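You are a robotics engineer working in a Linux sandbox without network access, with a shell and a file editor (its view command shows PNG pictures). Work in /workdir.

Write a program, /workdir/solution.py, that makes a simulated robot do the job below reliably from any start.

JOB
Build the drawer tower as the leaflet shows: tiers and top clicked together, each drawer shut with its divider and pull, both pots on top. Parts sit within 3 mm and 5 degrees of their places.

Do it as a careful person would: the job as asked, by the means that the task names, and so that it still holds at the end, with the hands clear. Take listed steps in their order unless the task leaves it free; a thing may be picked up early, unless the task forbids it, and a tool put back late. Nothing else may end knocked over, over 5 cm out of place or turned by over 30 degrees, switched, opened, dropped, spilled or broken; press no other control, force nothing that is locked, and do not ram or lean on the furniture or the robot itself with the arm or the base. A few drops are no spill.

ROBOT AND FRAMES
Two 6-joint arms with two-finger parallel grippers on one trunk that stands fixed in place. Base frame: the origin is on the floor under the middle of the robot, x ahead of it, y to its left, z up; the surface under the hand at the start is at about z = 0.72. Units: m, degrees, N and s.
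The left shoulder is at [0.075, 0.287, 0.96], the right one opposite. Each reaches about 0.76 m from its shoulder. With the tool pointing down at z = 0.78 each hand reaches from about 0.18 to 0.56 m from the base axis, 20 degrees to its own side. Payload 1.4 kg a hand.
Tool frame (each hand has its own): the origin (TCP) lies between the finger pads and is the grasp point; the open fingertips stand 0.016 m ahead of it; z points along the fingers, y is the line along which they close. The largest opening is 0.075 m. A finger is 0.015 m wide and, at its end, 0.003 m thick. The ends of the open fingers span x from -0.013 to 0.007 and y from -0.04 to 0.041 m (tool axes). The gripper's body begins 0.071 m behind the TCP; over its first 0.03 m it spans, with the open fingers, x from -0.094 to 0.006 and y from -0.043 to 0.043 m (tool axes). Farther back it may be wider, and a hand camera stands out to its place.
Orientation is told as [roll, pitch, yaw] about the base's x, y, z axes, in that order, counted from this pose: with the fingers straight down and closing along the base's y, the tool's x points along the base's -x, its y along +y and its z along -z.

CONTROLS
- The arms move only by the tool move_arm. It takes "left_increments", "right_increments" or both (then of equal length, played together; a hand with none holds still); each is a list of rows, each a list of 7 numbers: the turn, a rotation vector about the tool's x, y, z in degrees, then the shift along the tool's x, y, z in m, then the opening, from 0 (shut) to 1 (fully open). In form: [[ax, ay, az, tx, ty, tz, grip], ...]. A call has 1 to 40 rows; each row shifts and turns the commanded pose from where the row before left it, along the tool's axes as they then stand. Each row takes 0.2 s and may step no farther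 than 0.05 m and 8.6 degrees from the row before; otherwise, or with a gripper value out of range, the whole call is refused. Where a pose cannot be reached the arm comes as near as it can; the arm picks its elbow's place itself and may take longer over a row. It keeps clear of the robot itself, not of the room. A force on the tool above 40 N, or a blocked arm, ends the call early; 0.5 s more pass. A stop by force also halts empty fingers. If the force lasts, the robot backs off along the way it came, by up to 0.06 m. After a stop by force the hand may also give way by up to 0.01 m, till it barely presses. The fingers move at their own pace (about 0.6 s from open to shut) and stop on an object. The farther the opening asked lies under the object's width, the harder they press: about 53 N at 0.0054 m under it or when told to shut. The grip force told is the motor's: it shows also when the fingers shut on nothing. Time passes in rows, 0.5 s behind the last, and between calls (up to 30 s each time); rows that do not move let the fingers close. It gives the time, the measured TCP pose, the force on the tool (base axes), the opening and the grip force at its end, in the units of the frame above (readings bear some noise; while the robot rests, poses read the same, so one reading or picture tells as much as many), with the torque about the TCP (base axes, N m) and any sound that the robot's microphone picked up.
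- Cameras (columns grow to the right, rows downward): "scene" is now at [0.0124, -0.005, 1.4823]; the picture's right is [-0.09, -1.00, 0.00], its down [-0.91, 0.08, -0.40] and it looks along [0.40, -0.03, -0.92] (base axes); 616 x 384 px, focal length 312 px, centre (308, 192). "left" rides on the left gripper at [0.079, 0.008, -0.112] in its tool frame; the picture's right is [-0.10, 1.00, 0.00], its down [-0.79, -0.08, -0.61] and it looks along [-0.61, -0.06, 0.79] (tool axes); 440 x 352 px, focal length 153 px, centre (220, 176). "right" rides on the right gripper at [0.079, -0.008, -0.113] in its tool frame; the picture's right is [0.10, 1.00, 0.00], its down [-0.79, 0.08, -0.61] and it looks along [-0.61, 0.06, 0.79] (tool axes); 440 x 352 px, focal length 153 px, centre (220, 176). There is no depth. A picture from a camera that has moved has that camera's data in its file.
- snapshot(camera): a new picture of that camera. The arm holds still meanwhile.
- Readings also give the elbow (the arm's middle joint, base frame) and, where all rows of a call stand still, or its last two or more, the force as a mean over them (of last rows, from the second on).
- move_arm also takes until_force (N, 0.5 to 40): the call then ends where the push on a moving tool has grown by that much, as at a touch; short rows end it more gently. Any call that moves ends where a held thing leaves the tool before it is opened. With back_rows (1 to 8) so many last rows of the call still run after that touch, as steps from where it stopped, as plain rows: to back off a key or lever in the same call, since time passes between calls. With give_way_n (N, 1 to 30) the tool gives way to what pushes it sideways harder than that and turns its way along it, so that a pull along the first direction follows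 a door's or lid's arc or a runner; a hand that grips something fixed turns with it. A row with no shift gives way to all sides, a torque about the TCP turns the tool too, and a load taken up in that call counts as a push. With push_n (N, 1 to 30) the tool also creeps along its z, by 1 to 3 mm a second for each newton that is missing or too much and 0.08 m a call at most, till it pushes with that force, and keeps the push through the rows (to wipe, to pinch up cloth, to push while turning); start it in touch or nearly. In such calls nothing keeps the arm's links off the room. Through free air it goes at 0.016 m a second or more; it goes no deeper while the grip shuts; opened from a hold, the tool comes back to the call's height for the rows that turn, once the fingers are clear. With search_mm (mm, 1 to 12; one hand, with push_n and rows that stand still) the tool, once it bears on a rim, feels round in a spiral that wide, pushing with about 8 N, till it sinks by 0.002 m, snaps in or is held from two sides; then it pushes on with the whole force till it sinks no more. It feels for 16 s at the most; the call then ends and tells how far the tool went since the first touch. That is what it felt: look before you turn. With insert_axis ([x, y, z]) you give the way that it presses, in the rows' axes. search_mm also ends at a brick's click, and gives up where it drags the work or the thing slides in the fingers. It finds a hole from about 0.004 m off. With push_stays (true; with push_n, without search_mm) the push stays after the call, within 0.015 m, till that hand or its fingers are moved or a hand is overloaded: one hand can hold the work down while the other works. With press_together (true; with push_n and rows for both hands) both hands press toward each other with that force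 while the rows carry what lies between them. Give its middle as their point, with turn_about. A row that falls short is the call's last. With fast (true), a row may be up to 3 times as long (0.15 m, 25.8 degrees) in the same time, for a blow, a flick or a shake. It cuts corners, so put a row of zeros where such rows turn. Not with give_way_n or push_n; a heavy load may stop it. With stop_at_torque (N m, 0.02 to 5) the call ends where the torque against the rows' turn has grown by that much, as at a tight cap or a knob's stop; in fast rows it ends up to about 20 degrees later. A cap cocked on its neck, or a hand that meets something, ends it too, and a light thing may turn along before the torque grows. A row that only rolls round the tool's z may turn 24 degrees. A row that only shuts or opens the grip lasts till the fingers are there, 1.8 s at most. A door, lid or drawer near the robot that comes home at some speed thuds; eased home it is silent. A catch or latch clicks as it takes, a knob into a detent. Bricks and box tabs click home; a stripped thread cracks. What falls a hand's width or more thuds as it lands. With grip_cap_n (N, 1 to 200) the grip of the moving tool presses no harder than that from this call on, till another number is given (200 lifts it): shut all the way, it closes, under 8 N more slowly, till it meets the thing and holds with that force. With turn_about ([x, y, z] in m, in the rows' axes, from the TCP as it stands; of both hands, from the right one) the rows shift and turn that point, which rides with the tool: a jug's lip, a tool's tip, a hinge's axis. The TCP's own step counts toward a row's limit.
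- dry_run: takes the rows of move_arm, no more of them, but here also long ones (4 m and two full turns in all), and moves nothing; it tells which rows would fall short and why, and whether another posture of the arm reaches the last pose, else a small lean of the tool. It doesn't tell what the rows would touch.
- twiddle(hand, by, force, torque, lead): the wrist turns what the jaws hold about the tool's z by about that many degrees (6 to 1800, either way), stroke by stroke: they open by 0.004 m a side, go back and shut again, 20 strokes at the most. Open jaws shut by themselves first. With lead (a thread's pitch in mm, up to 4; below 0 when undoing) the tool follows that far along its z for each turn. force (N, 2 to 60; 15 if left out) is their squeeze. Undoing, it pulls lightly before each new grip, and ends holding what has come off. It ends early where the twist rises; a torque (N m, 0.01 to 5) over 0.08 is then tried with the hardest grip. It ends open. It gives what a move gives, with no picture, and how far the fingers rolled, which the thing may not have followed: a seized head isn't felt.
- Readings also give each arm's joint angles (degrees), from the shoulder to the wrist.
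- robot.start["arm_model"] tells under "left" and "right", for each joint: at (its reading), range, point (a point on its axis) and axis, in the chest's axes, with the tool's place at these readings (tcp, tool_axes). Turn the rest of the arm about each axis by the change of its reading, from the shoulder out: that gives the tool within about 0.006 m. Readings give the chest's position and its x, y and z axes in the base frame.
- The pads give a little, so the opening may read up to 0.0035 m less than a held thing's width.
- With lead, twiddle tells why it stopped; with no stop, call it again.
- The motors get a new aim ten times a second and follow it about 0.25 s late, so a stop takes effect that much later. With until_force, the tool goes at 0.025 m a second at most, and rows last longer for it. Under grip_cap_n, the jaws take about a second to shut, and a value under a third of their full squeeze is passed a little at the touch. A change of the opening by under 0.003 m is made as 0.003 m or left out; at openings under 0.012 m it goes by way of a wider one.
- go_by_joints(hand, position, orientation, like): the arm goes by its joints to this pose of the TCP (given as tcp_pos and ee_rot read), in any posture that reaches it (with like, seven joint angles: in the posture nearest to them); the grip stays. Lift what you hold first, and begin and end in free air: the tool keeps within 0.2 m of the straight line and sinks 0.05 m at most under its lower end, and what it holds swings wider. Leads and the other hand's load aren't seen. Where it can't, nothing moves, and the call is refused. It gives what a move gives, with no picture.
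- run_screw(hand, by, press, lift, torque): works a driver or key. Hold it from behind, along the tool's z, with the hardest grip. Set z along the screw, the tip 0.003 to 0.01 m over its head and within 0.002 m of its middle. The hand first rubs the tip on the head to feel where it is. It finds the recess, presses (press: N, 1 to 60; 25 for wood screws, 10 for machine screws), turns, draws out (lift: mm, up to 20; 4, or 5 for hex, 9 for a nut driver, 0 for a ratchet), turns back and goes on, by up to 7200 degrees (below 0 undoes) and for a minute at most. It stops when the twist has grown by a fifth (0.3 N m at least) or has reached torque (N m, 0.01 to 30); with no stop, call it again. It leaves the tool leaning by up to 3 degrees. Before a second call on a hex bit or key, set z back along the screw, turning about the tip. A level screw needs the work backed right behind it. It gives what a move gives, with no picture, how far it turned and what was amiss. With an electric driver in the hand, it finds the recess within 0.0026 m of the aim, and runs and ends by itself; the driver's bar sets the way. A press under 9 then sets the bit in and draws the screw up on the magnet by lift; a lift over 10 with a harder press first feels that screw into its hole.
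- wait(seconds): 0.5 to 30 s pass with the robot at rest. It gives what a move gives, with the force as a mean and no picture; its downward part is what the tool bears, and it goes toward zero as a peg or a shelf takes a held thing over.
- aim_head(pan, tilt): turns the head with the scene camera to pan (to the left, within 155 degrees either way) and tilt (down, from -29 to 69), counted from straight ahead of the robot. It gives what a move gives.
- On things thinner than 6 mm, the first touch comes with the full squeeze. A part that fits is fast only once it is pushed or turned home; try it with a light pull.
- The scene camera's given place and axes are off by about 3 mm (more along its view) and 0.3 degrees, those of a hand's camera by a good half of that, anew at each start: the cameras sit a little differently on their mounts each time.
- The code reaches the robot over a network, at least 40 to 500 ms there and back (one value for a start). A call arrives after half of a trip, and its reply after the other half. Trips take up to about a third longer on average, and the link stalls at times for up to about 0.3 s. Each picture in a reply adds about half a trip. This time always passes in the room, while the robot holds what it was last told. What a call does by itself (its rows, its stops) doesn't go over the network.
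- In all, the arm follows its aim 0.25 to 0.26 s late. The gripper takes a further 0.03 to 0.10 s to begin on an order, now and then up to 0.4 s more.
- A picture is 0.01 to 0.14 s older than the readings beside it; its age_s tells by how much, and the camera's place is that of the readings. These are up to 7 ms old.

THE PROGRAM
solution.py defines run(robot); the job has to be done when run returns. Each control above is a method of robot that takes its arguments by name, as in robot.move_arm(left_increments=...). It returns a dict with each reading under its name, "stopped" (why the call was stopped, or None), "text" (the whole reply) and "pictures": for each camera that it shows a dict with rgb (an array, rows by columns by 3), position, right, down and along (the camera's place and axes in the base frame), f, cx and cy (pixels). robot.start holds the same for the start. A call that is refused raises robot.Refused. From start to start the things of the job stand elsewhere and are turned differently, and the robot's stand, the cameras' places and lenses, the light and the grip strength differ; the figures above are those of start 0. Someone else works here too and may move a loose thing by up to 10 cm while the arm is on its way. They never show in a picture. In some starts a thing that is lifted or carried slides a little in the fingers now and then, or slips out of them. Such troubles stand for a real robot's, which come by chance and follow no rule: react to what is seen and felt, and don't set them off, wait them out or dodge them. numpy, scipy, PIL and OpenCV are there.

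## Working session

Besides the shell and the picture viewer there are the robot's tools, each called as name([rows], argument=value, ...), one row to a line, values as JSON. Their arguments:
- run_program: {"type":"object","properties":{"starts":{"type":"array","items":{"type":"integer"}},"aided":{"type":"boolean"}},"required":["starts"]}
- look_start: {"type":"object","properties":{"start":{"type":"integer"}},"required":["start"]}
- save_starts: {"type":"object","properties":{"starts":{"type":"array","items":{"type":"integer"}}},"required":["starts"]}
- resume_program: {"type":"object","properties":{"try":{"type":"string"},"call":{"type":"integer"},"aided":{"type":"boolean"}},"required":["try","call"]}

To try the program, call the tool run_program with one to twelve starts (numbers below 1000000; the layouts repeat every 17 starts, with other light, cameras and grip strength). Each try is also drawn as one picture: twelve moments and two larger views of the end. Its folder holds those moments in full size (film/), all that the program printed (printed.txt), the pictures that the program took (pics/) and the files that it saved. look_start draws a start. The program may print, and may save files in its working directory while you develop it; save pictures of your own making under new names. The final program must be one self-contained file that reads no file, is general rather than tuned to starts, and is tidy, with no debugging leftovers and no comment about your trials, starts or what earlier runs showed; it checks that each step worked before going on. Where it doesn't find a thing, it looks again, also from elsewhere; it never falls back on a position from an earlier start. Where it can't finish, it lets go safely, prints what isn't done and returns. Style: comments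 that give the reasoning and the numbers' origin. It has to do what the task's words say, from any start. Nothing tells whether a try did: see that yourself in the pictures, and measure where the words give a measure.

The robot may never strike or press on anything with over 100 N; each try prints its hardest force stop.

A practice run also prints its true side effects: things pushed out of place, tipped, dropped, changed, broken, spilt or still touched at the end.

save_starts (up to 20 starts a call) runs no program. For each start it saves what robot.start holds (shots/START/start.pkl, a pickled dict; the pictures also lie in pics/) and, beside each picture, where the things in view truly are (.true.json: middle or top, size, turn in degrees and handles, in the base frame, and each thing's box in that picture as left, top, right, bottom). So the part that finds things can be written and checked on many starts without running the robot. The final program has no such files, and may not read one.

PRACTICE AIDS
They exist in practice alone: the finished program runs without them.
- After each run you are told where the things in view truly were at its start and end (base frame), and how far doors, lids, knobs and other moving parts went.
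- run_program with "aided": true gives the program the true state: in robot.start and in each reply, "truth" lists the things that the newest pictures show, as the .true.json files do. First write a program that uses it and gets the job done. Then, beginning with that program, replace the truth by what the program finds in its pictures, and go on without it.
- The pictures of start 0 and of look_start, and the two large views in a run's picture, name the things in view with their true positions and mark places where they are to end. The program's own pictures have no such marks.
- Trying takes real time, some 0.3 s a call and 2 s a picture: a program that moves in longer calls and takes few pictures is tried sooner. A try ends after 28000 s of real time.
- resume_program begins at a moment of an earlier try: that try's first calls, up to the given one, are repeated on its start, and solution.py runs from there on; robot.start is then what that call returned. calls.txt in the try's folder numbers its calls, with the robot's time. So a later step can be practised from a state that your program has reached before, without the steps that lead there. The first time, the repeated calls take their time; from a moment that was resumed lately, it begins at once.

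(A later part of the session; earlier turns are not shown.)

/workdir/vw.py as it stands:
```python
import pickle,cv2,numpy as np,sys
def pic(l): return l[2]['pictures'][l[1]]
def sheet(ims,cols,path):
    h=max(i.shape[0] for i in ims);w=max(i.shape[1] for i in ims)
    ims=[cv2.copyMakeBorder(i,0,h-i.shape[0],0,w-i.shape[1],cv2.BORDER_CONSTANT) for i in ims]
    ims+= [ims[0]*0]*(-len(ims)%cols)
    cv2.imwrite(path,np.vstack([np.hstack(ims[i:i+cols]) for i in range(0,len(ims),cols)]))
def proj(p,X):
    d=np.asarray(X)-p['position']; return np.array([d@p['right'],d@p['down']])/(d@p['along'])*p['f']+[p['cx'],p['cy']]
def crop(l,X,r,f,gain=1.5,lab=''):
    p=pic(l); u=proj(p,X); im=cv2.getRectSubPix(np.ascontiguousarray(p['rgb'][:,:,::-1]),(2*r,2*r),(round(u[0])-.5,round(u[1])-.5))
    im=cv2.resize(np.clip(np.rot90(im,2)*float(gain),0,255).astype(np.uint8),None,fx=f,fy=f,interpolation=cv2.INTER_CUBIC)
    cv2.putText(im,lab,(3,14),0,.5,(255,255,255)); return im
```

```bash
cd /workdir && cat src/80_job.py; cat dev.py; cat mk.sh; cat build.py
```

```text
# ---------------------------------------------------------------------------------------------
# The job.
# ---------------------------------------------------------------------------------------------

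class Joint:
    """How a part goes into its seat on another part.

    The fits have about half a millimetre of play, less than the arm's scatter. So the part goes in
    tilted, its lowest corner (the pivot) well inside the opening; it is dragged until that corner
    meets the wall, and set straight on the way down. The soft arm makes a drag of 4 mm about 1 N.
    A step is the pivot's x, y, z from its seated place (mm) and the pitch and roll (degrees)."""

    def __init__(self, seat, pivot, entry, rest, play):
        self.seat, self.pivot, self.play = pose(np.array(seat) * MM), np.array(pivot) * MM, play
        self.entry, self.rest, self.rise = entry, rest, (entry[0][2] + 10) * MM

    def poses(self, steps, side):
        """A side of -1 mirrors the steps."""
        pivot = self.pivot * (side, 1, 1)
        return [self.seat @ pose(np.array([side * x, y, z]) * MM) @ turned_about(pivot, np.radians([pitch, side * roll, 0]))
                for x, y, z, pitch, roll in steps]


# The walls' top is 37 mm over the seat. Going in with its back first, the drawer turns the tier
# into line like the blades of scissors. The last step shuts it.
DRAWER_JOINT = Joint((0, -1.5, 6.7), (42.4, 59.4, 0),
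                     [(-2, -5, 46, -4, 7), (-2, -5, 33, -4, 7), (3.5, -5, 33, -4, 7), (4, -5, 29, -4, 2), (2.5, -4.5, 23, -2, 0)],
                     [(1, -4, 12, 0, 0), (0, -3, 1, 0, 0), (0, 4, 0, 0, 0)], spread((0.3, 1.5, 0.1), (0.1, 0.1, 0.3)))
# The inner flange rides on the wall's top, 19.5 mm over the seat, till the outer one, hanging lower,
# is stopped by the wall; then one groove drops over the wall, and is dragged to the notch's side.
PULL_JOINT = Joint((0, -64.9, 15.5), (13, 7, 0),
                   [(-1.5, -2.5, 24, 12, 13), (-1.5, -2.5, 17, 12, 13), (-1, 3.5, 17, 12, 13), (5, 1.5, 16.5, 7, 12),
                    (4, 0.7, 13, 2, 3), (2, 0, 10, 0, 0)],
                   [(0, 2, 3, 0, 0), (0, 2.5, -1.5, 0, 0)], spread((0.3, 0.4, 0.2), (2, 0.5, 1)))
# The rails are flared at the top, 31 mm over the seat; only the length is tight.
DIVIDER_JOINT = Joint((0, 12, 4), (39, 0, 0),
                      [(-1.8, 0, 37, 0, 7), (-1.8, 0, 26.5, 0, 7), (4, 0, 26.5, 0, 7), (3.5, 0.5, 22, 0, 2), (1.5, 1.5, 17, 0, 0)],
                      [(0, 2.5, 3, 0, 0), (0, 2.5, -1.5, 0, 0)], spread((0.3, 0.4, 0.2), (1.5, 0.2, 0.5)))
# The pegs, 6 mm high, find their holes from 1.5 mm off; a spiral under a growing load does the rest.
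TIER_JOINT = Joint((0, 0, 44), (0, 0, 0),
                   [(0, 0, 10, 0, 0), (0, 0, 3.5, 0, 0)]
                   + [(r * np.cos(r * 5), r * np.sin(r * 5), 4.5 - r, 0, 0) for r in np.arange(1.5, 4.2, 0.2)] + [(0, 0, -1.5, 0, 0)],
                   [], spread((0.2, 0.2, 0.7), 0.2))
POT_JOINT = Joint((20, -28, 9), (20, 20, 0),
                  [(-2.5, -2.5, 12, -9, 9), (-2.5, -2.5, 1.5, -9, 9), (3.5, 3.5, 1.5, -9, 9), (3.5, 3.5, 0, -2, 2), (0, 0, -2, 0, 0)],
                  [], spread((0.4, 0.4, 0.3), (0.1, 0.1, 1)))
CUP_JOINT = Joint((-20, 28, 9), (22, 0, 0),
                  [(-3, 0, 12, 0, 9), (-3, 0, 1.5, 0, 9), (4, 0, 1.5, 0, 9), (4, 0, 0, 0, 2), (0, 0, -2, 0, 0)],
                  [], spread((0.4, 0.4, 0.3), 0.1))

SITE = Solid([box(-52 - 12, 52 + 12, -62 - 30, 62 + 8, 0, 50)])  # the tower's ground, with room for fingers
ELBOW_ROOM = Solid([np.vstack([circle(130, 0, 12), circle(130, 50, 12)])])  # all that a leaning gripper sweeps
CLICK_FORCES = (4, 14, 20, 25, 31)  # N; push fits take up to 24 N, and the joints' friction eats some
DRAWER_SLIDE = spread((0, 2, 0), 0)
SHUTTING_OVERSHOOTS = (4 * MM, 6 * MM, 9 * MM)  # the arm gives that much under 1 to 2 N, too little to shift the tower


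def alike(thing, T):
    """The poses that a part's symmetry makes the same as T."""
    return [T @ upright(0, 0, 0, angle) for angle in np.arange(0, 2 * np.pi - 0.01, max(thing.shape.period, np.pi / 4))]


class Job(Handling):
    def choose_site(self):
        """Where both hands reach with the fingers straight down and little is in the way. The front
        faces the right arm, which has the pulls and dividers on its side."""
        options = []
        for x, y in itertools.product(np.arange(0.30, 0.56, 0.01), np.arange(-0.1, 0.05, 0.01)):
            T = upright(x, y, BOARD_TOP, -45 * DEG)
            overhang = max(0, self.bench.off_board(carry(T, TIER.outline)).max())
            options.append((np.hypot(x - 0.34, y + 0.02) + 0.025 * len(self.blockers(T)) + 10 * overhang, T))
        self.site = min(options, key=lambda option: option[0])[1]

    def blockers(self, site):
        return [thing for thing in self.bench.loose() if thing is not self.bench.tiers[0]
                and SITE.distance(carry(inverse(site) @ thing.pose, thing.shape.outline)).min() < 0]

    def fetch(self, thing, goals, rise, reserved=()):
        """Ends with the part in a hand, in a grasp that suits one of the goals; on the way it may be
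        put down and taken anew. Without goals, any free place will do."""
        for _ in range(5):
            move = self.take(thing, lambda: self.planner.plan(thing, goals, rise, [(SITE, self.site, None), *reserved]))
            if move is None:
                neighbour = None if reserved else self.planner.in_the_way(thing)
                if neighbour is None:
                    break
                self.clear_away(neighbour, [(ELBOW_ROOM, thing.pose, None)])
            elif not goals or any(move.goal is goal for goal in goals):
                return move
            else:
                self.put_down(move.arm, move.goal)
        raise Setback(f'there is no way to grasp the {thing.name}')

    def clear_away(self, thing, reserved=()):
        move = self.fetch(thing, [], 0.04, reserved)
        self.put_down(move.arm, move.goal)

    def set_base(self):
        base = self.bench.tiers[0]
        for thing in self.blockers(self.site):
            self.clear_away(thing)
        move = self.fetch(base, [self.site], 0.04)
        self.put_down(move.arm, move.goal)
        base.built = True

    def offset(self, thing, carrier, seat):
        """Where a part is, counted from a seat and in its axes."""
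        return motion_to(inverse(carrier.pose @ seat) @ thing.pose, np.eye(4))

    def watch_tower(self, arm):
        tower = self.bench.tower()
        return any(thing in tower for thing in self.watch(arm, tower))

    def shake(self, touched, share):
        """Touching the tower may shift it, or a drawer in it."""
        self.bench.tiers[0].loosen(share * standing(2, 1.5))
        if touched.shape is DRAWER:
            touched.loosen(share * DRAWER_SLIDE)

    def insert(self, arm, carrier, joint, side):
        """One try at bringing the held part home. Tells whether it got there."""
        thing = arm.held

        def tools(steps):
            return [carrier.pose @ T @ inverse(thing.local) for T in joint.poses(steps, side)]

        def height_over(T):
            return carry(inverse(carrier.pose @ T) @ thing.pose, thing.shape.outline * (1, 1, 0))[:, 2].max()

        self.slide(arm, tools(joint.entry)[0])
        self.watch_tower(arm)
        self.settle(arm, tools(joint.entry)[0], 2 * MM)
        self.slide(arm, *tools(joint.entry)[1:], pace=0.004, free=False)
        if joint.rest and height_over(joint.poses(joint.entry, side)[-1]) < 4.5 * MM:
            self.slide(arm, *tools(joint.rest), pace=0.006, free=False)
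        self.shake(carrier, 1)
        self.watch_tower(arm)
        return height_over(joint.seat) < 3.5 * MM

    def build_in(self, thing, carrier, joint):
        seat = carrier.pose @ joint.seat
        move = self.fetch(thing, alike(thing, seat), joint.rise)
        arm = move.arm
        thing.turn_nearest_to(thing.pose @ inverse(move.goal) @ seat)
        # A big part hides the tower when it is right over it, so the first look is from one side.
        tool = lifted(seat, joint.rise + 0.01) @ inverse(thing.local)
        aside = [pose(share * (seat - tool)[:3, 3] * (1, 1, 0)) @ tool for share in (1.2, 0.6, 0)]
        self.travel_to(arm, aside[int(np.argmax(np.isfinite(posture_cost(arm, np.array(aside)))))])
        if not self.watch_tower(arm):
            raise Setback('the tower is not in its place')
        snaps = sum(arm.snaps for arm in self.bench.arms)
        for attempt in range(6):
            self.slide(arm, lifted(carrier.pose @ joint.seat, joint.rise) @ inverse(thing.local))
            if self.insert(arm, carrier, joint, (-1) ** attempt):
                break
        else:
            raise Setback(f'the {thing.name} would not go in')
        self.release(arm)
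        thing.put(carrier.pose @ joint.seat, joint.play, carrier)
        self.shake(carrier, 0.5)
        self.slide(arm, above(thing, arm.hand.pose, 0.025))
        if not self.seen_seated(arm, thing):
            raise Setback(f'the {thing.name} is not in its seat')
        thing.built, thing.home = True, sum(arm.snaps for arm in self.bench.arms) > snaps and thing.shape is not DRAWER

    def seen_seated(self, arm, thing):
        things = [*self.bench.tower(), thing]
        return thing in self.look(arm, things) or any(
            thing in self.look(arm, things) for arm in self.views_of(carry(thing.pose, thing.shape.middle), 2))

    def click(self, thing):
        """Presses with shut fingers on a tier's floor, amid its four pegs, ever harder till it snaps."""
        floor = (1 - thing.shape.hit(Z, -Z[None])[0][0]) / MM
        pokes = [grasp for along, y in itertools.product((X, Y, unit(X + Y), unit(X - Y)), (4, 2))
                 for grasp in pinches(thing.shape, (0, y, floor), along, 0, -4, gaps=(0,), cost=(4 - y) / 4)]
        ways = self.planner.holds(thing, thing.pose, pokes, 0.05)
        if not ways:
            raise Setback(f'no hand can press on the {thing.name}')
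        arm, index = min(ways, key=lambda way: ways[way] + (way[0] in self.parked))
        self.travel_to(arm, above(thing, thing.pose @ pokes[index].pose, 0.02), 0.0)
        if thing not in self.look(arm, self.bench.tower()):
            raise Setback('the tower is not in its place')
        tool, snaps = lifted(thing.pose @ pokes[index].pose, -4 * MM), arm.snaps
        self.slide(arm, lifted(tool, 0.008))
        self.settle(arm, lifted(tool, 0.008), 1.5 * MM)
        angles = arm.hand.solve([tool], arm.hand.angles)[0][0]
        for force in CLICK_FORCES:
            if arm.snaps == snaps:
                self.press(arm, angles, force)
        self.shake(thing, 1)
        thing.home = arm.snaps > snaps
        self.back_off(arm)
        if not thing.home:
            raise Setback(f'the {thing.name} did not click')

    def stands_out(self, drawer):
        return -self.offset(drawer, drawer.carrier, DRAWER_JOINT.seat)[1]

    def pushes(self, pull, way):
        """The cheapest arm and tool pose, told in the tier's frame, with the shut fingertips on the
        knob of a shut drawer, that is also free so far before it."""
        tier = pull.carrier.carrier.pose
        knob = tier @ DRAWER_JOINT.seat @ PULL_JOINT.seat @ pose((0, PULL.low[1], 0.009))
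        skin, tips = gripper_skin(0), np.array([(x, y, TIP) for x in (-8.5 * MM, 7 * MM) for y in (-3 * MM, 3 * MM)])
        before, ends = pose(-way * knob[:3, 1]), []
        for side, lean, roll in itertools.product(np.radians([0, 35, -35, 60, -60]), np.radians([25, 40, 55]), np.arange(12) * 30 * DEG):
            R = turn(side * Z) @ turn(lean * X) @ turn(roll * Z) @ FINGERS_DOWN
            tool = knob @ pose(-max(tips @ R.T, key=lambda tip: tip[1]), R)
            if clearance(carry(before @ tool, skin), self.bench.obstacles()) > 5 * MM \
                    and clearance(carry(tool, skin), self.bench.obstacles([pull, pull.carrier])) > 5 * MM:
                ends.append(tool)
        stages = np.array(ends), before @ ends, before @ ends @ pose(-0.04 * Z)
        options = [(cost + (arm in self.parked), i, arm) for arm in self.bench.arms if ends
                   for i, cost in enumerate(np.max([posture_cost(arm, tools) for tools in stages], 0))]
        cost, i, arm = min(options, key=lambda option: option[0], default=(np.inf, 0, None))
        if not np.isfinite(cost):
            raise Setback('no hand can reach a pull')
        return arm, inverse(tier) @ ends[i]

    def shut(self, pull):
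        """Looks at a drawer from in front, and pushes it home by its knob till it is seen to be shut."""
        bench, drawer = self.bench, pull.carrier
        way = max(self.stands_out(drawer), 0) + 0.012
        arm, touch = self.pushes(pull, way)

        def tool(beyond):
            return drawer.carrier.pose @ pose(beyond * Y) @ touch

        self.travel_to(arm, tool(-way) @ pose(-0.04 * Z), 0.0)
        for beyond in (*SHUTTING_OVERSHOOTS, None):
            for other in bench.drawers:
                other.loosen(DRAWER_SLIDE)
            seen = self.look(arm, [*bench.tower(), *bench.drawers, *bench.pulls])
            if not any(thing in seen for thing in bench.tower()):
                raise Setback('the tower is not in its place')
            drawer.home = pull in seen and self.stands_out(drawer) < 0.8 * MM
            if drawer.home:
                return
            if beyond is None:
                raise Setback('a drawer would not shut')
            self.slide(arm, tool(-way))
            self.settle(arm, tool(-way), 1.5 * MM)
            self.slide(arm, tool(beyond), pace=0.003, free=False)
            self.slide(arm, tool(-way), tool(-way) @ pose(-0.04 * Z))
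            self.shake(drawer, 1)

    def next_step(self):
        """The first step of the leaflet that is not done yet, as (parts that would do, carrier, joint)."""
        bench = self.bench

        def built_on(carrier, things):
            return next((thing for thing in things if thing.built and thing.carrier is carrier), None)

        steps = []
        for tier, upper in zip(bench.tiers, [*bench.tiers[1:], bench.tray]):
            drawer = built_on(tier, bench.drawers)
            steps += [(bench.drawers, tier, DRAWER_JOINT), (bench.pulls, drawer, PULL_JOINT),
                      (bench.dividers, drawer, DIVIDER_JOINT), ([upper], tier, TIER_JOINT)]
        steps += [([bench.pot], bench.tray, POT_JOINT), ([bench.cup], bench.tray, CUP_JOINT)]
        return next((step for step in steps if not built_on(step[1], step[0])), None)

    def nearest(self, things):
        loose = [thing for thing in things if thing.found and not thing.built]
        if not loose:
            raise Setback(f'no {things[0].name} is to be found')
        return min(loose, key=lambda thing: np.linalg.norm(thing.pose[:3, 3] - self.site[:3, 3]))

    def recover(self):
        """After a setback: hands clear and empty."""
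        for arm in self.bench.arms:
            if arm not in self.parked:
                self.back_off(arm)
            if arm.held:
                self.watch(arm)
                move = self.planner.plan(arm.held, [], 0.04, [(SITE, self.site, None)])
                if move is None:
                    raise Setback(f'there is no place for the {arm.held.name}')
                self.put_down(arm, move.goal)

    def advance(self):
        """Does the next thing that is to be done. Tells whether there was one."""
        bench, step = self.bench, self.next_step()
        unclicked = [thing for thing in (*bench.tiers[1:], bench.tray) if thing.built and not thing.home]
        if unclicked:
            self.click(unclicked[0])
        elif step:
            self.check_stock()
            if bench.tiers[0].built:
                self.build_in(self.nearest(step[0]), *step[1:])
            else:
                self.set_base()
        else:
            unshut = [pull for pull in bench.pulls if not pull.carrier.home]
            if not unshut:
                return False
            self.shut(max(unshut, key=lambda pull: pull.pose[2, 3]))
        return True
"""dev harness: logging robot, checkpoints, overlays"""
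import os,sys,glob,traceback
from dv import *
import core
class Log:
    def __init__(s,robot,n=0): s.r=robot; s.n=n; s.start=robot.start; s.Refused=robot.Refused; s.truth=robot.start.get('truth'); s.calls=[]; s.clock=0; s.loud=False; s.npic=0; s.meta=[]
    def __getattr__(s,name):
        def call(**kw):
            r=getattr(s.r,name)(**kw); s.n+=1
            if name=='snapshot': s.truth=r.get('truth'); s.npic+=1
            if 'clock' in r: s.clock=r['clock']
            s.last=r; s.calls.append((s.n,name,kw,{k:v for k,v in r.items() if k!='pictures'}))
            extra=[l for l in r.get('text','').split('\n') if l and not l.startswith(('left_','right_','clock','chest','head','left joints','right joints'))] if name not in('snapshot','dry_run') else []
            if extra or r.get('stopped'): print('!! [%d t=%.0f %s]'%(s.n,s.clock,name),r.get('stopped'),'|'.join(extra)[:400])
            return r
        return call
NAMES={id(v):k for k,v in vars(core).items() if isinstance(v,(Solid,Joint))}
def save(job,name):
    class P(pickle.Pickler):
        def persistent_id(s,o): return 'robot' if isinstance(o,Log) else NAMES.get(id(o))
    n=job.bench.robot.n; P(open('ck_%s.pkl'%name,'wb')).dump((n,job)); print('== checkpoint',name,'call',n,'t=%.0f'%job.bench.robot.clock,'real %.0f'%(time.time()-T0))
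def load(path,robot=None):
    log=Log(robot) if robot else None
    class U(pickle.Unpickler):
        def persistent_load(s,k): return log if k=='robot' else getattr(core,k)
    n,job=U(open(path,'rb')).load()
    if log: log.n=n
    job.planner=Planner(job.bench); job.bench.fixed=[(PLATE,np.eye(4),None)]+job.bench.fixed[1:]
    for a in job.bench.arms: a.hand.__dict__.setdefault('caution',.003); a.__dict__.setdefault('snaps',0)
    for t in job.bench.things: t.__dict__.setdefault('home',t.__dict__.get('clicked',False))
    return job
VERB=[True]; FAILS=[4]; T0=time.time()
def nm(x): return x.name.replace(' ','_')
_observe=Bench.observe
def observe(s,view,wanted=(),besides=()):
    t=time.time(); loc={w:w.local for w in wanted}; sets=_observe(s,view,wanted,besides); r=s.robot
    jump=[(nm(w),(motion_to(w.local,loc[w])/SC).round(1)) for w in wanted if np.abs(motion_to(w.local,loc[w])/SC).max()>2.5]
    if VERB[0]:
        print('  look %d %.1fs'%(r.n,time.time()-t),' '.join('%s:%d/%.2f/%.2f'%(nm(x),e.border.sum(),e.support(),e.hits().mean()) for x,e in sets.items()),*['LOST:'+nm(w) for w in wanted if w not in sets],*['JUMP %s %s'%j for j in jump])
    os.makedirs('ov',exist_ok=True); cv2.imwrite('ov/%04d.jpg'%r.n,overlay(view,list(sets.values())+edges_of(s,view,[w for w in wanted if w not in sets]),2,crop=False,flip=view.frame is not s.head),[1,90])
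    os.makedirs('raw',exist_ok=True); cv2.imwrite('raw/%04d.png'%r.n,view.rgb[:,:,::-1].astype(np.uint8))
    r.meta.append(dict(n=r.n,f=view.f,centre=view.centre,cam=view.frame.pose,light=s.light[view.frame],truth=r.truth,seen=[s.things.index(t) for t in sets],
        things=[(t.pose,t.found,isinstance(t.carrier,Hand)) for t in s.things],hands=[(a.hand.pose,a.reading('gripper_width')) for a in s.arms]))
    return sets
Bench.observe=observe
def rep(arm,tool,tag=''):
    print('  ',tag,'n=%d'%arm.robot.n,'off',(motion_to(arm.hand.pose,tool)/SC).round(1),'F',arm.reading('wrist_force'),'w',arm.reading('gripper_width'))
def truerel(j,thing,carrier,seat):
    tr=j.bench.robot.truth
    if not tr: return ''
    def T(th):
        m=carry(th.pose,th.shape.middle); c=[t for t in tr if KIND.get(t['name']) is th.shape and np.linalg.norm(m-t['centre'])<.025]
        if not c: return None,0
        t=min(c,key=lambda t:np.linalg.norm(m-t['centre'])); return upright(*(np.array(t['centre'])-Z*th.shape.middle[2]),t['yaw']*DEG),t['tilt']
    (A,ta),(B,tb)=T(carrier),T(thing)
    if A is None or B is None: return 'true ?'
    m=motion_to(inverse(A@seat)@B,np.eye(4))/SC; p=thing.shape.period/DEG
    return 'true %s tilt %d'%(np.r_[m[:3],(m[5]+p/2)%p-p/2].round(1),tb)
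def hook(cls,name,after=None,before=None):
    f=getattr(cls,name)
    def g(*a,**k):
        pre=before(*a,**k) if before else None
        r=f(*a,**k)
        if after: after(r,*a,**k)
        return r
    setattr(cls,name,g)
hook(Job,'insert',lambda r,j,arm,c,joint,side:print(' insert',nm(arm.held),side,'OK' if r else 'FAILED',(j.offset(arm.held,c,joint.seat)/SC).round(1),truerel(j,arm.held,c,joint.seat)))
hook(Job,'build_in',lambda r,j,t,c,joint:print(' built',nm(t),(j.offset(t,c,joint.seat)/SC).round(1),truerel(j,t,c,joint.seat)),lambda j,t,c,joint:print('STEP',nm(t),t.pose[:2,3],'n=%d'%j.bench.robot.n))
hook(Job,'grasp',lambda r,j,arm,t,g,skew:print(' grasp',nm(t),arm.side,'skew %.0f'%(skew/DEG)*bool(skew),(g.pose[:3,3]/MM).round(),'x',g.pose[:3,0].round(1),'w %.1f'%(arm.reading('gripper_width')/MM),'n=%d'%j.bench.robot.n))
hook(Job,'put_down',None,lambda j,arm,goal:print(' put_down',nm(arm.held),goal[:2,3]))
hook(Bench,'survey',lambda r,b,v,things,*a:print(' survey n=%d'%b.robot.n,len(things),'wanted; not met:',[nm(t) for t in things if t not in r]))
hook(Bench,'moved_things',lambda r,b,v:r and print(' MOVED',[nm(t) for t in r]))
def main(robot,f,ck=None):
    job=load(ck,robot) if ck else None
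    log=job.bench.robot if ck else Log(robot)
    pickle.dump(robot.start,open('start.pkl','wb')); out=sys.stdout; sys.stdout=open('log.txt','w',buffering=1)
    try: f(job or Job(log))
    except Exception: traceback.print_exc(file=sys.stdout); traceback.print_exc(file=out,limit=-1)
    sys.stdout=out
    pickle.dump(log.calls,open('calls.pkl','wb')); pickle.dump(log.meta,open('meta.pkl','wb'))
hook(Job,'shut',lambda r,j,p:print(' shut ok',drawers(j)),lambda j,p:print(' shut',p.pose[2,3].round(3)))
hook(Job,'click',lambda r,j,t:print(' clicked',nm(t)))
def drawers(j): return [('%.1f'%(j.offset(d,d.carrier,DRAWER_JOINT.seat)[1]/MM),truerel(j,d,d.carrier,DRAWER_JOINT.seat)) for d in sorted(j.bench.drawers,key=lambda d:d.pose[2,3]) if d.built]
def _route(r,p,arm,goal):
    if r is None: p.bench.last_goal=(arm.side,goal)
hook(Planner,'route',_route)
def whole(j):
    if j.bench.board is None: j.take_stock(); j.choose_site(); save(j,'stock')
    fails=0; bad=False; rounds=0
    while fails<int(os.environ.get('FAILS',FAILS[0])):
        try:
            if bad: j.recover(); bad=False
            n=sum(t.built for t in j.bench.things)
            if not j.advance(): print('DONE'); break
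            if sum(t.built for t in j.bench.things)>n: save(j,'s%d'%n); fails=0
        except Setback as e:
            print('SETBACK n=%d'%j.bench.robot.n,e,[f.name for f in traceback.extract_tb(e.__traceback__) if f.name!='g'][2:]); fails+=1; bad=True; save(j,'b%d'%j.bench.robot.n)
    for a in j.bench.arms: j.park(a)
#!/bin/bash
# mk.sh [RUN:start ck [fails]] : dev solution.py, from the start or from a checkpoint (prints try and call)
cd /workdir; python3 build.py
if [ -n "$1" ]; then r=${1%%:*}; s=${1#*:}; d=runs/$(printf %03d $r)_start$s; ck="'/workdir/$d/ck_$2.pkl'"; grep "checkpoint $2 " $d/log.txt; else ck=None; fi
cat > solution.py <<F
import sys; sys.path.insert(0,'/workdir')
from dev import *
FAILS[0]=${3:-4}
def run(robot): main(robot,whole,$ck)
F
import glob,sys
src=''.join(open(f).read() for f in sorted(glob.glob('/workdir/src/*.py'))).rstrip()+'\n'
open('/workdir/core.py','w').write(src)
if 'final' in sys.argv: open('/workdir/solution.py','w').write(src)
```

```bash
cd /workdir && cat rp.py r4.py rt.py sm.sh ls.sh lg.sh cl.py bel.py so.py; cat t4.py | head -60; nproc; free -g
```

```text
"""offline replay of a recorded run: rp.start('38:230','stock') -> job ; calls return the recorded replies"""
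from dev import *
import dev
from PIL import Image
class End(Exception): pass
class Refused(Exception): pass
def rundir(a):
    r,_,s=a.partition(':'); return glob.glob('/workdir/runs/%03d_start%s'%(int(r),s or '*'))[0]
def picture(p):
    d=json.load(open(p[:-4]+'.json')); d['rgb']=np.array(Image.open(p).convert('RGB')); return d
class Replay:
    Refused=Refused
    def __init__(s,d,n=0,until=1e9):
        s.calls={c[0]:c for c in pickle.load(open(d+'/calls.pkl','rb'))}; s.n=n; s.until=until
        s.start=pickle.load(open(d+'/start.pkl','rb')) if os.path.exists(d+'/start.pkl') else {}
        pics=[p for p in sorted(glob.glob(d+'/pics/*.png')) if not os.path.basename(p).startswith('000')]
        snaps=[k for k in sorted(s.calls) if s.calls[k][1]=='snapshot']; s.pics=dict(zip(snaps,pics[-len(snaps):]))
    def __getattr__(s,name):
        def call(**kw):
            s.n+=1
            if s.n>s.until or s.n not in s.calls: raise End('end')
            n,nm_,k,r=s.calls[s.n]
            if nm_!=name or (name=='snapshot' and k!=kw): raise End('diverged at %d: %s for %s'%(n,name,nm_))
            if name=='snapshot': r=dict(r,pictures={kw['camera']:picture(s.pics[n])})
            s.asked=kw; s.recorded=k
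            return r
        return call
def start(run,ck,until=1e9):
    d=rundir(run); os.makedirs('/tmp/rp',exist_ok=True); os.chdir('/tmp/rp'); r=Replay(d,0,until)
    if ck is None: return Job(Log(r))
    j=load(d+'/ck_%s.pkl'%ck,r); r.n=j.bench.robot.n; return j
def go(j):
    try: whole(j)
    except End as e: print(e)
if __name__=='__main__': go(start(sys.argv[1],sys.argv[2],int(sys.argv[3]) if len(sys.argv)>3 else 1e9))
from rp import *
import dev
dev.save=lambda *a:None
ims=[]
_a=Bench.adopt; _m=Bench.match
def match(s,view,thing,spot,radius):
    r=_m(s,view,thing,spot,radius)
    if thing.shape is DIVIDER and radius==.012:
        before=s.belief.snapshot(); thing.put(r[1],standing(5,6)); e=fit(view,[thing],s.solids_besides).get(thing)
        print('  match n=%d score %.2f'%(s.robot.n,r[0]),'support %.2f hits %.2f border %d whole %.2f'%(e.support(),e.hits().mean(),e.border.sum(),e.hits().sum()/len(Edges(view,thing,thing.pose,[]))),err(thing,s.robot.truth))
        c=view.project(carry(thing.pose,DIVIDER.middle)).astype(int); sl=np.s_[max(c[1]-50,0):c[1]+50,max(c[0]-30,0):c[0]+30]; f=5
        o=overlay(view,[e],f,crop=False,flip=False)[sl[0].start*f:sl[0].stop*f,sl[1].start*f:sl[1].stop*f]
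        sh=np.dstack([view.share['blue'],view.share['board'],view.share['wood']])[sl]*255
        ims.append(np.hstack([o,cv2.resize(sh.astype(np.uint8),None,fx=f,fy=f,interpolation=cv2.INTER_NEAREST)])); s.belief.restore(before)
    return r
Bench.match=match; VERB[0]=False
j=start(sys.argv[1],sys.argv[2],int(sys.argv[3])); go(j); sheet(ims[:4],2,'/workdir/v/a.png')
# rt.py RUN:start ck : why no route
from dev import *
r,s=sys.argv[1].split(':'); j=load('runs/%03d_start%s/ck_%s.pkl'%(int(r),s,sys.argv[2]))
side,goal=j.bench.last_goal; arm=next(a for a in j.bench.arms if a.side==side)
print(side,arm.hand.angles/DEG,goal/DEG); print(arm.hand.pose,arm.hand.poses(goal))
points=gripper_skin(arm.reading('gripper_width'))
if arm.held: points=np.vstack([points,carry(arm.held.local,arm.held.shape.outline)])
riders=[t for t in j.bench.things if t.rides_on(arm.hand)]; obs=j.bench.obstacles(riders)
for T in (arm.hand.pose,arm.hand.poses(goal)):
    print([(c,round(clearance(carry(T,points),[(so,P,c)]),4)) for so,P,c in obs if clearance(carry(T,points),[(so,P,c)],.02)<.02], carry(T,points)[:,2].min()-BOARD_TOP)
for k,e in enumerate((arm.hand.angles,goal)):
    T0=arm.hand.poses(e)
    for h in np.arange(.80,1.04,.03):
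        T=lifted(T0,max(0,h-T0[2,3])); inward=unit(np.r_[arm.chain.points[0,:2]-T[:2,3],0]); ds=np.r_[0:.2:.02,-.02:-.12:-.02]
        a,m=arm.hand.solve([pose(inward*d)@T for d in ds],e); ok=(m>2*DEG)&(a[:,2]>24*DEG)
        if ok.any():
            i=ok.argmax(); st=np.linspace(e,a[i],8); print(k,'%.2f'%h,'d',ds[i],(a[i]/DEG).round(),[round(clearance(carry(P,points),obs)*1e3) for P in arm.hand.poses(st)])
        else: print(k,h,'none')
print(j.planner.route(arm,goal))
#!/bin/bash
# sm.sh RUN : the unusual lines of each log
for d in runs/$(printf %03d $1)_start*; do echo "## $d $(grep -c DONE $d/log.txt)"; grep -E 'SETBACK|FAILED|MOVED|JUMP (top|purple|pink|teal|pull|div|clip|pen)|!!|Error|not met: \[.+\]|skew|Refused' $d/log.txt | grep -v 'None heard: snap' | sed -E 's/_tier//g; s/  */ /g; s/^( look [0-9]+) [^JL]*/\1 /' | cut -c1-${2:-170}; done
#!/bin/bash
# short log
/workdir/lg.sh $1 ${2:-2000} ${3:-150} | grep -v '^ look [0-9]* [0-9.]*s [^JL]*$' | sed -E 's/^( look [0-9]+) [^JL]*/\1 /; s/== checkpoint/==/'
#!/bin/bash
# lg.sh RUN[:start] [tail n] : log of a run
r=${1%%:*}; s=${1#*:}; [ "$s" = "$1" ] && s='*'
for d in runs/$(printf %03d $r)_start$s; do echo "## $d"; grep -v '^    ' $d/log.txt | tail -n ${2:-300} | sed -e 's/_tier//g; s/  */ /g' | cut -c1-${3:-170}; done
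# cl.py RUN[:start] a b : calls
from dev import *
def rundir(a):
    r,_,s=a.partition(':'); return glob.glob('runs/%03d_start%s'%(int(r),s or '*'))[0]
if __name__=='__main__':
  for n,name,kw,r in pickle.load(open(rundir(sys.argv[1])+'/calls.pkl','rb')):
    if int(sys.argv[2])<=n<=int(sys.argv[3]):
        s='left' if 'left_increments' in kw or kw.get('hand')=='left' else 'right'
        print(n,name,{k[:5]:(len(v) if isinstance(v,list) else v) for k,v in kw.items()},*[r.get(s+'_'+k,'') for k in('tcp_pos','ee_rot','joint angles','wrist_force','gripper_width')],r.get('stopped') or '')
# bel.py RUN ck : belief vs truth at a checkpoint
from dev import *
run=[r for r in glob.glob('runs/%03d_*'%int(sys.argv[1].split(':')[0])) if ':' not in sys.argv[1] or r.endswith('start'+sys.argv[1].split(':')[1])][0]
j=load(run+'/ck_%s.pkl'%sys.argv[2])
for t in j.bench.things: print('%-12s'%t.name,int(t.found),int(t.examined),int(t.built),t.pose[:3,3].round(3),'%.0f'%(yaw_of(t.pose)/DEG),(t.doubt(None)/SC).round(1))
print(j.bench.board[:2,3],yaw_of(j.bench.board)/DEG,j.site[:2,3])
import cv2,glob,sys
from vw import sheet
# so.py run n1,n2.. [cols] [scale] [x0 y0 x1 y1]
run=glob.glob('/workdir/runs/%03d_*'%int(sys.argv[1]))
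run=[r for r in run if '_start' in r]; a=sys.argv
if ':' in a[2]: st,a[2]=a[2].split(':'); run=[r for r in run if r.endswith('start'+st)]
ns=[int(n) for n in a[2].split(',')]; cols=int(a[3]) if len(a)>3 else 2; sc=float(a[4]) if len(a)>4 else .8
ims=[]
for n in ns:
    im=cv2.imread(run[0]+'/ov/%04d.jpg'%n)
    if len(a)>5: x0,y0,x1,y1=map(int,a[5:9]); im=im[y0:y1,x0:x1]
    im=cv2.resize(im,None,fx=sc,fy=sc,interpolation=cv2.INTER_AREA if sc<1 else cv2.INTER_CUBIC); cv2.putText(im,str(n),(3,14),0,.5,(0,255,255)); ims.append(im)
sheet(ims,cols,'/workdir/v/a.png')
from dv import *
import sys
def true_bench(s):
    st=pickle.load(open(f'shots/{s}/start.pkl','rb')); tr=json.load(open(f'shots/{s}/pics/000_scene.true.json'))['things']
    b=Bench(Fake(st)); tiers=sorted([t for t in tr if t['name']=='drawer tier'],key=lambda t:t['centre'][1])
    left=list(b.things)
    for t in tr:
        if t['name']=='work board': b.board=upright(*t['centre'][:2],.726,(t['yaw']+90)*DEG); b.fixed.append((LEAFLET,b.board,None))
        if t['name'] not in KIND: continue
        th=[b.tiers[0],b.tiers[2],b.tiers[1]][tiers.index(t)] if t in tiers else next(x for x in left if x.shape is KIND[t['name']])
        left.remove(th); th.put(upright(*t['centre'][:2],.726,t['yaw']*DEG),standing(1,1)); th.found=True
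    return b
if __name__=='__main__':
    t=time.time(); G=all_grasps(); print(time.time()-t,[len(g) for g in G.values()],len(gripper_skin(.02)))
    for s in (0,15):
        b=true_bench(s); p=Planner(b)
        for th in b.things:
            t=time.time(); goal=upright(.36,0,.726+.1,-90*DEG)
            m=p.plan(th,[goal@upright(0,0,0,a) for a in np.arange(0,2*np.pi-.01,max(th.shape.period,90*DEG))],p.grasps[th.shape],.04)
            print(s,th.name,th.pose[:2,3],'%.1fs'%(time.time()-t),m and (m.arm.side,m.grasp.pose[:3,3]/MM,round(m.grasp.cost,2),m.goal[:3,3]))
2
               total        used        free      shared  buff/cache   available
Mem:               3           0           3           0           0           3
Swap:              0           0           0
```

```bash
cd /workdir && cat dv.py; cat t11.py t12.py; ls runs | tail -30; ls shots
```

```text
"""dev helpers on top of core"""
from core import *
import pickle,time,json
from vw import sheet,pic
np.set_printoptions(precision=3,suppress=True,linewidth=170)
SC=spread(1,1)
KIND={'small drawer':DRAWER,'top tray':TRAY,'drawer pull':PULL,'drawer divider':DIVIDER,'pen cup':CUP,'clip pot':POT,'drawer tier':TIER}
def err(thing,truth):
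    """(dx,dy,dz mm, dyaw deg) against the nearest true thing of that kind"""
    m=carry(thing.pose,thing.shape.middle)
    c=[t for t in truth if KIND.get(t['name']) is thing.shape]
    if not c: return np.full(4,np.nan)
    t=min(c,key=lambda t:np.linalg.norm(m-t['centre'])); p=thing.shape.period
    return np.r_[(m-t['centre'])/MM,((yaw_of(thing.pose)-t['yaw']*DEG+p/2)%p-p/2)/DEG]
def overlay(view,sets,f=3,gain=1.4,crop=True,flip=True):
    im=cv2.resize(np.clip(view.rgb[:,:,::-1]*gain,0,255).astype(np.uint8),None,fx=f,fy=f,interpolation=cv2.INTER_CUBIC); U=[]
    for e in sets:
        u=e.drawn(e.thing.pose)[0]; U.append(u)
        for (x,y),b,h in zip(((u+.5)*f-.5).round().astype(int),e.border,e.hits()):
            if x>=0 and y>=0: im[y:y+1+(f>2)*b,x:x+1+(f>2)*b]=(0,0,255) if not h else (0,255,0) if b else (255,255,0)
    if crop and U:
        U=np.vstack(U); lo=np.maximum((U.min(0)-8)*f,0).astype(int); hi=((U.max(0)+8)*f).astype(int); im=im[lo[1]:hi[1],lo[0]:hi[0]]
    return np.ascontiguousarray(np.rot90(im,2)) if flip else im
def edges_of(b,view,things):
    out=[]
    for t in things:
        e=Edges(view,t,t.pose,b.solids_besides([t]))
        if len(e): e.measure(1); out.append(e)
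    return out
class Fake:
    def __init__(s,start): s.start=start
from dev import *
import re
D=pickle.load(open('runs/039_start1/D.pkl','rb'))
def first(t):
    m=re.search(r'short: row (\d+)',t); return int(m.group(1))-1 if m else None
def pred(Ts,f):
    hit=[f(T) for T in Ts]; return hit.index(True) if any(hit) else None
if __name__=='__main__':
  print(len(D),sum('body' in d[2] for d in D),sum(first(d[2]) is not None and 'body' not in d[2] for d in D))
  rows=[]
  for Ts,q,t in D:
    k=first(t)
    if k is not None and 'body' not in t: continue
    p=pred(Ts,lambda T:((lambda P:((P>PLATE.low-.003)&(P<PLATE.high+.003)).all(1).any())(carry(T,KEPT_OFF))))
    kk=len(Ts) if k is None else k; pp=len(Ts) if p is None else p; T=Ts[min(kk,len(Ts)-1)]
    R=T[:3,:3]; rows.append((4*(pp-kk),*T[:3,3]*1e3,*(q[min(kk,len(Ts)-1)]/DEG),*carry(T,np.array([.079,0,-.112]))*1e3))
  rows=np.array(rows); print(np.histogram(rows[:,0],[-200,-20,-10,-6,-2,2,6,10,20,200]))
  np.set_printoptions(precision=0)
  print(rows[rows[:,0]>7][np.argsort(-rows[rows[:,0]>7][:,0])][:70].round().astype(int))
  print(rows[rows[:,0]<-9].round().astype(int))
from t11 import *
from scipy.optimize import minimize
j=load('runs/038_start230/ck_stock.pkl'); print(j.bench.arms[0].chain.points[:3])
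S=[]
for Ts,q,t in D:
    k=first(t); body=k is not None and 'body' in t
    if k==0 and not body: continue
    if body: short=float(re.search(r'short by ([\d.]+)',t).group(1)); x=Ts[k][0,3]+(.002 if k else short)
    else: x=Ts[-1 if k is None else k-1][0,3]
    T=Ts[0].copy(); T[0,3]=0; S.append((T,x,body))
TS=np.array([s[0] for s in S]); obs=np.array([s[1] for s in S]); body=np.array([s[2] for s in S])
E_=[(a,b) for a in range(8) for b in range(a) if bin(a^b).count('1')==1]
def boxes(p):
    z1,y1,r,w,bx,bz,back,fw,fx,fback,cx,cw,cz,ctop=p
    return [box(back,bx,-w,w,-130,bz),box(fback,fx,-fw,fw,bz,16),box(0,cx,-cw,cw,ctop,cz)]
def limit(p):
    z1,y1,r=p[:3]*MM
    P=np.vstack([np.linspace(c[a],c[b],8) for c in boxes(p) for a,b in E_])*MM
    q=P@TS[:,:3,:3].swapaxes(1,2)+TS[:,None,:3,3]
    a=np.where((q[...,2]>.782)&(q[...,2]<z1)&(q[...,1]<y1),.16-q[...,0],0)
    h=r*r-(q[...,1]-.3)**2; b=np.where((h>0)&(q[...,2]>.8),.06+np.sqrt(np.abs(h))-q[...,0],0)
    return np.maximum(a,b).max(1)
def res(p):
    r=(limit(p)-obs)*1e3; return np.where(body,r,np.maximum(r,0))
f=lambda p:(lambda r:np.where(r<0,-3*r,r).clip(0,90).mean())(res(np.array(p)))
p0=[853,418,60,62,9,-54,-95,48,9,-40,92,23,-108,-150]; print(f(p0))
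best=None
rng=np.random.default_rng(0)
for i in range(4):
    x0=np.array(p0 if best is None else best.x,float)
    r=minimize(f,x0,method='Nelder-Mead',options=dict(maxfev=900,adaptive=True,initial_simplex=x0+np.vstack([np.zeros(14),rng.normal(0,7,(14,14))])))
    if best is None or r.fun<best.fun: best=r
    print(best.x.round(),best.fun)
r=res(best.x); print(np.histogram(r,[-200,-20,-10,-6,-2,2,6,10,20,200])[0])
for i in np.argsort(r)[:12]: print(r[i].round(),obs[i].round(3),TS[i][1:3,3],(carry(TS[i],np.array([.079,0,-.112]))+obs[i]*X).round(3))
024_start1
025_start1
026_start1
027_start1
028_start1
029_start1
030_start1
031_start1
032_start1
033_start1
034_start1
035_start204
035_start206
035_start207
035_start208
036_start207
037_start208
038_start221
038_start224
038_start225
038_start226
038_start227
038_start228
038_start229
038_start230
038_start231
038_start232
038_start233
038_start234
039_start1
0
1
10
100
101
102
103
104
105
106
107
108
109
11
110
111
112
113
114
115
116
117
118
119
12
13
14
15
16
2
3
4
5
6
7
8
9
```

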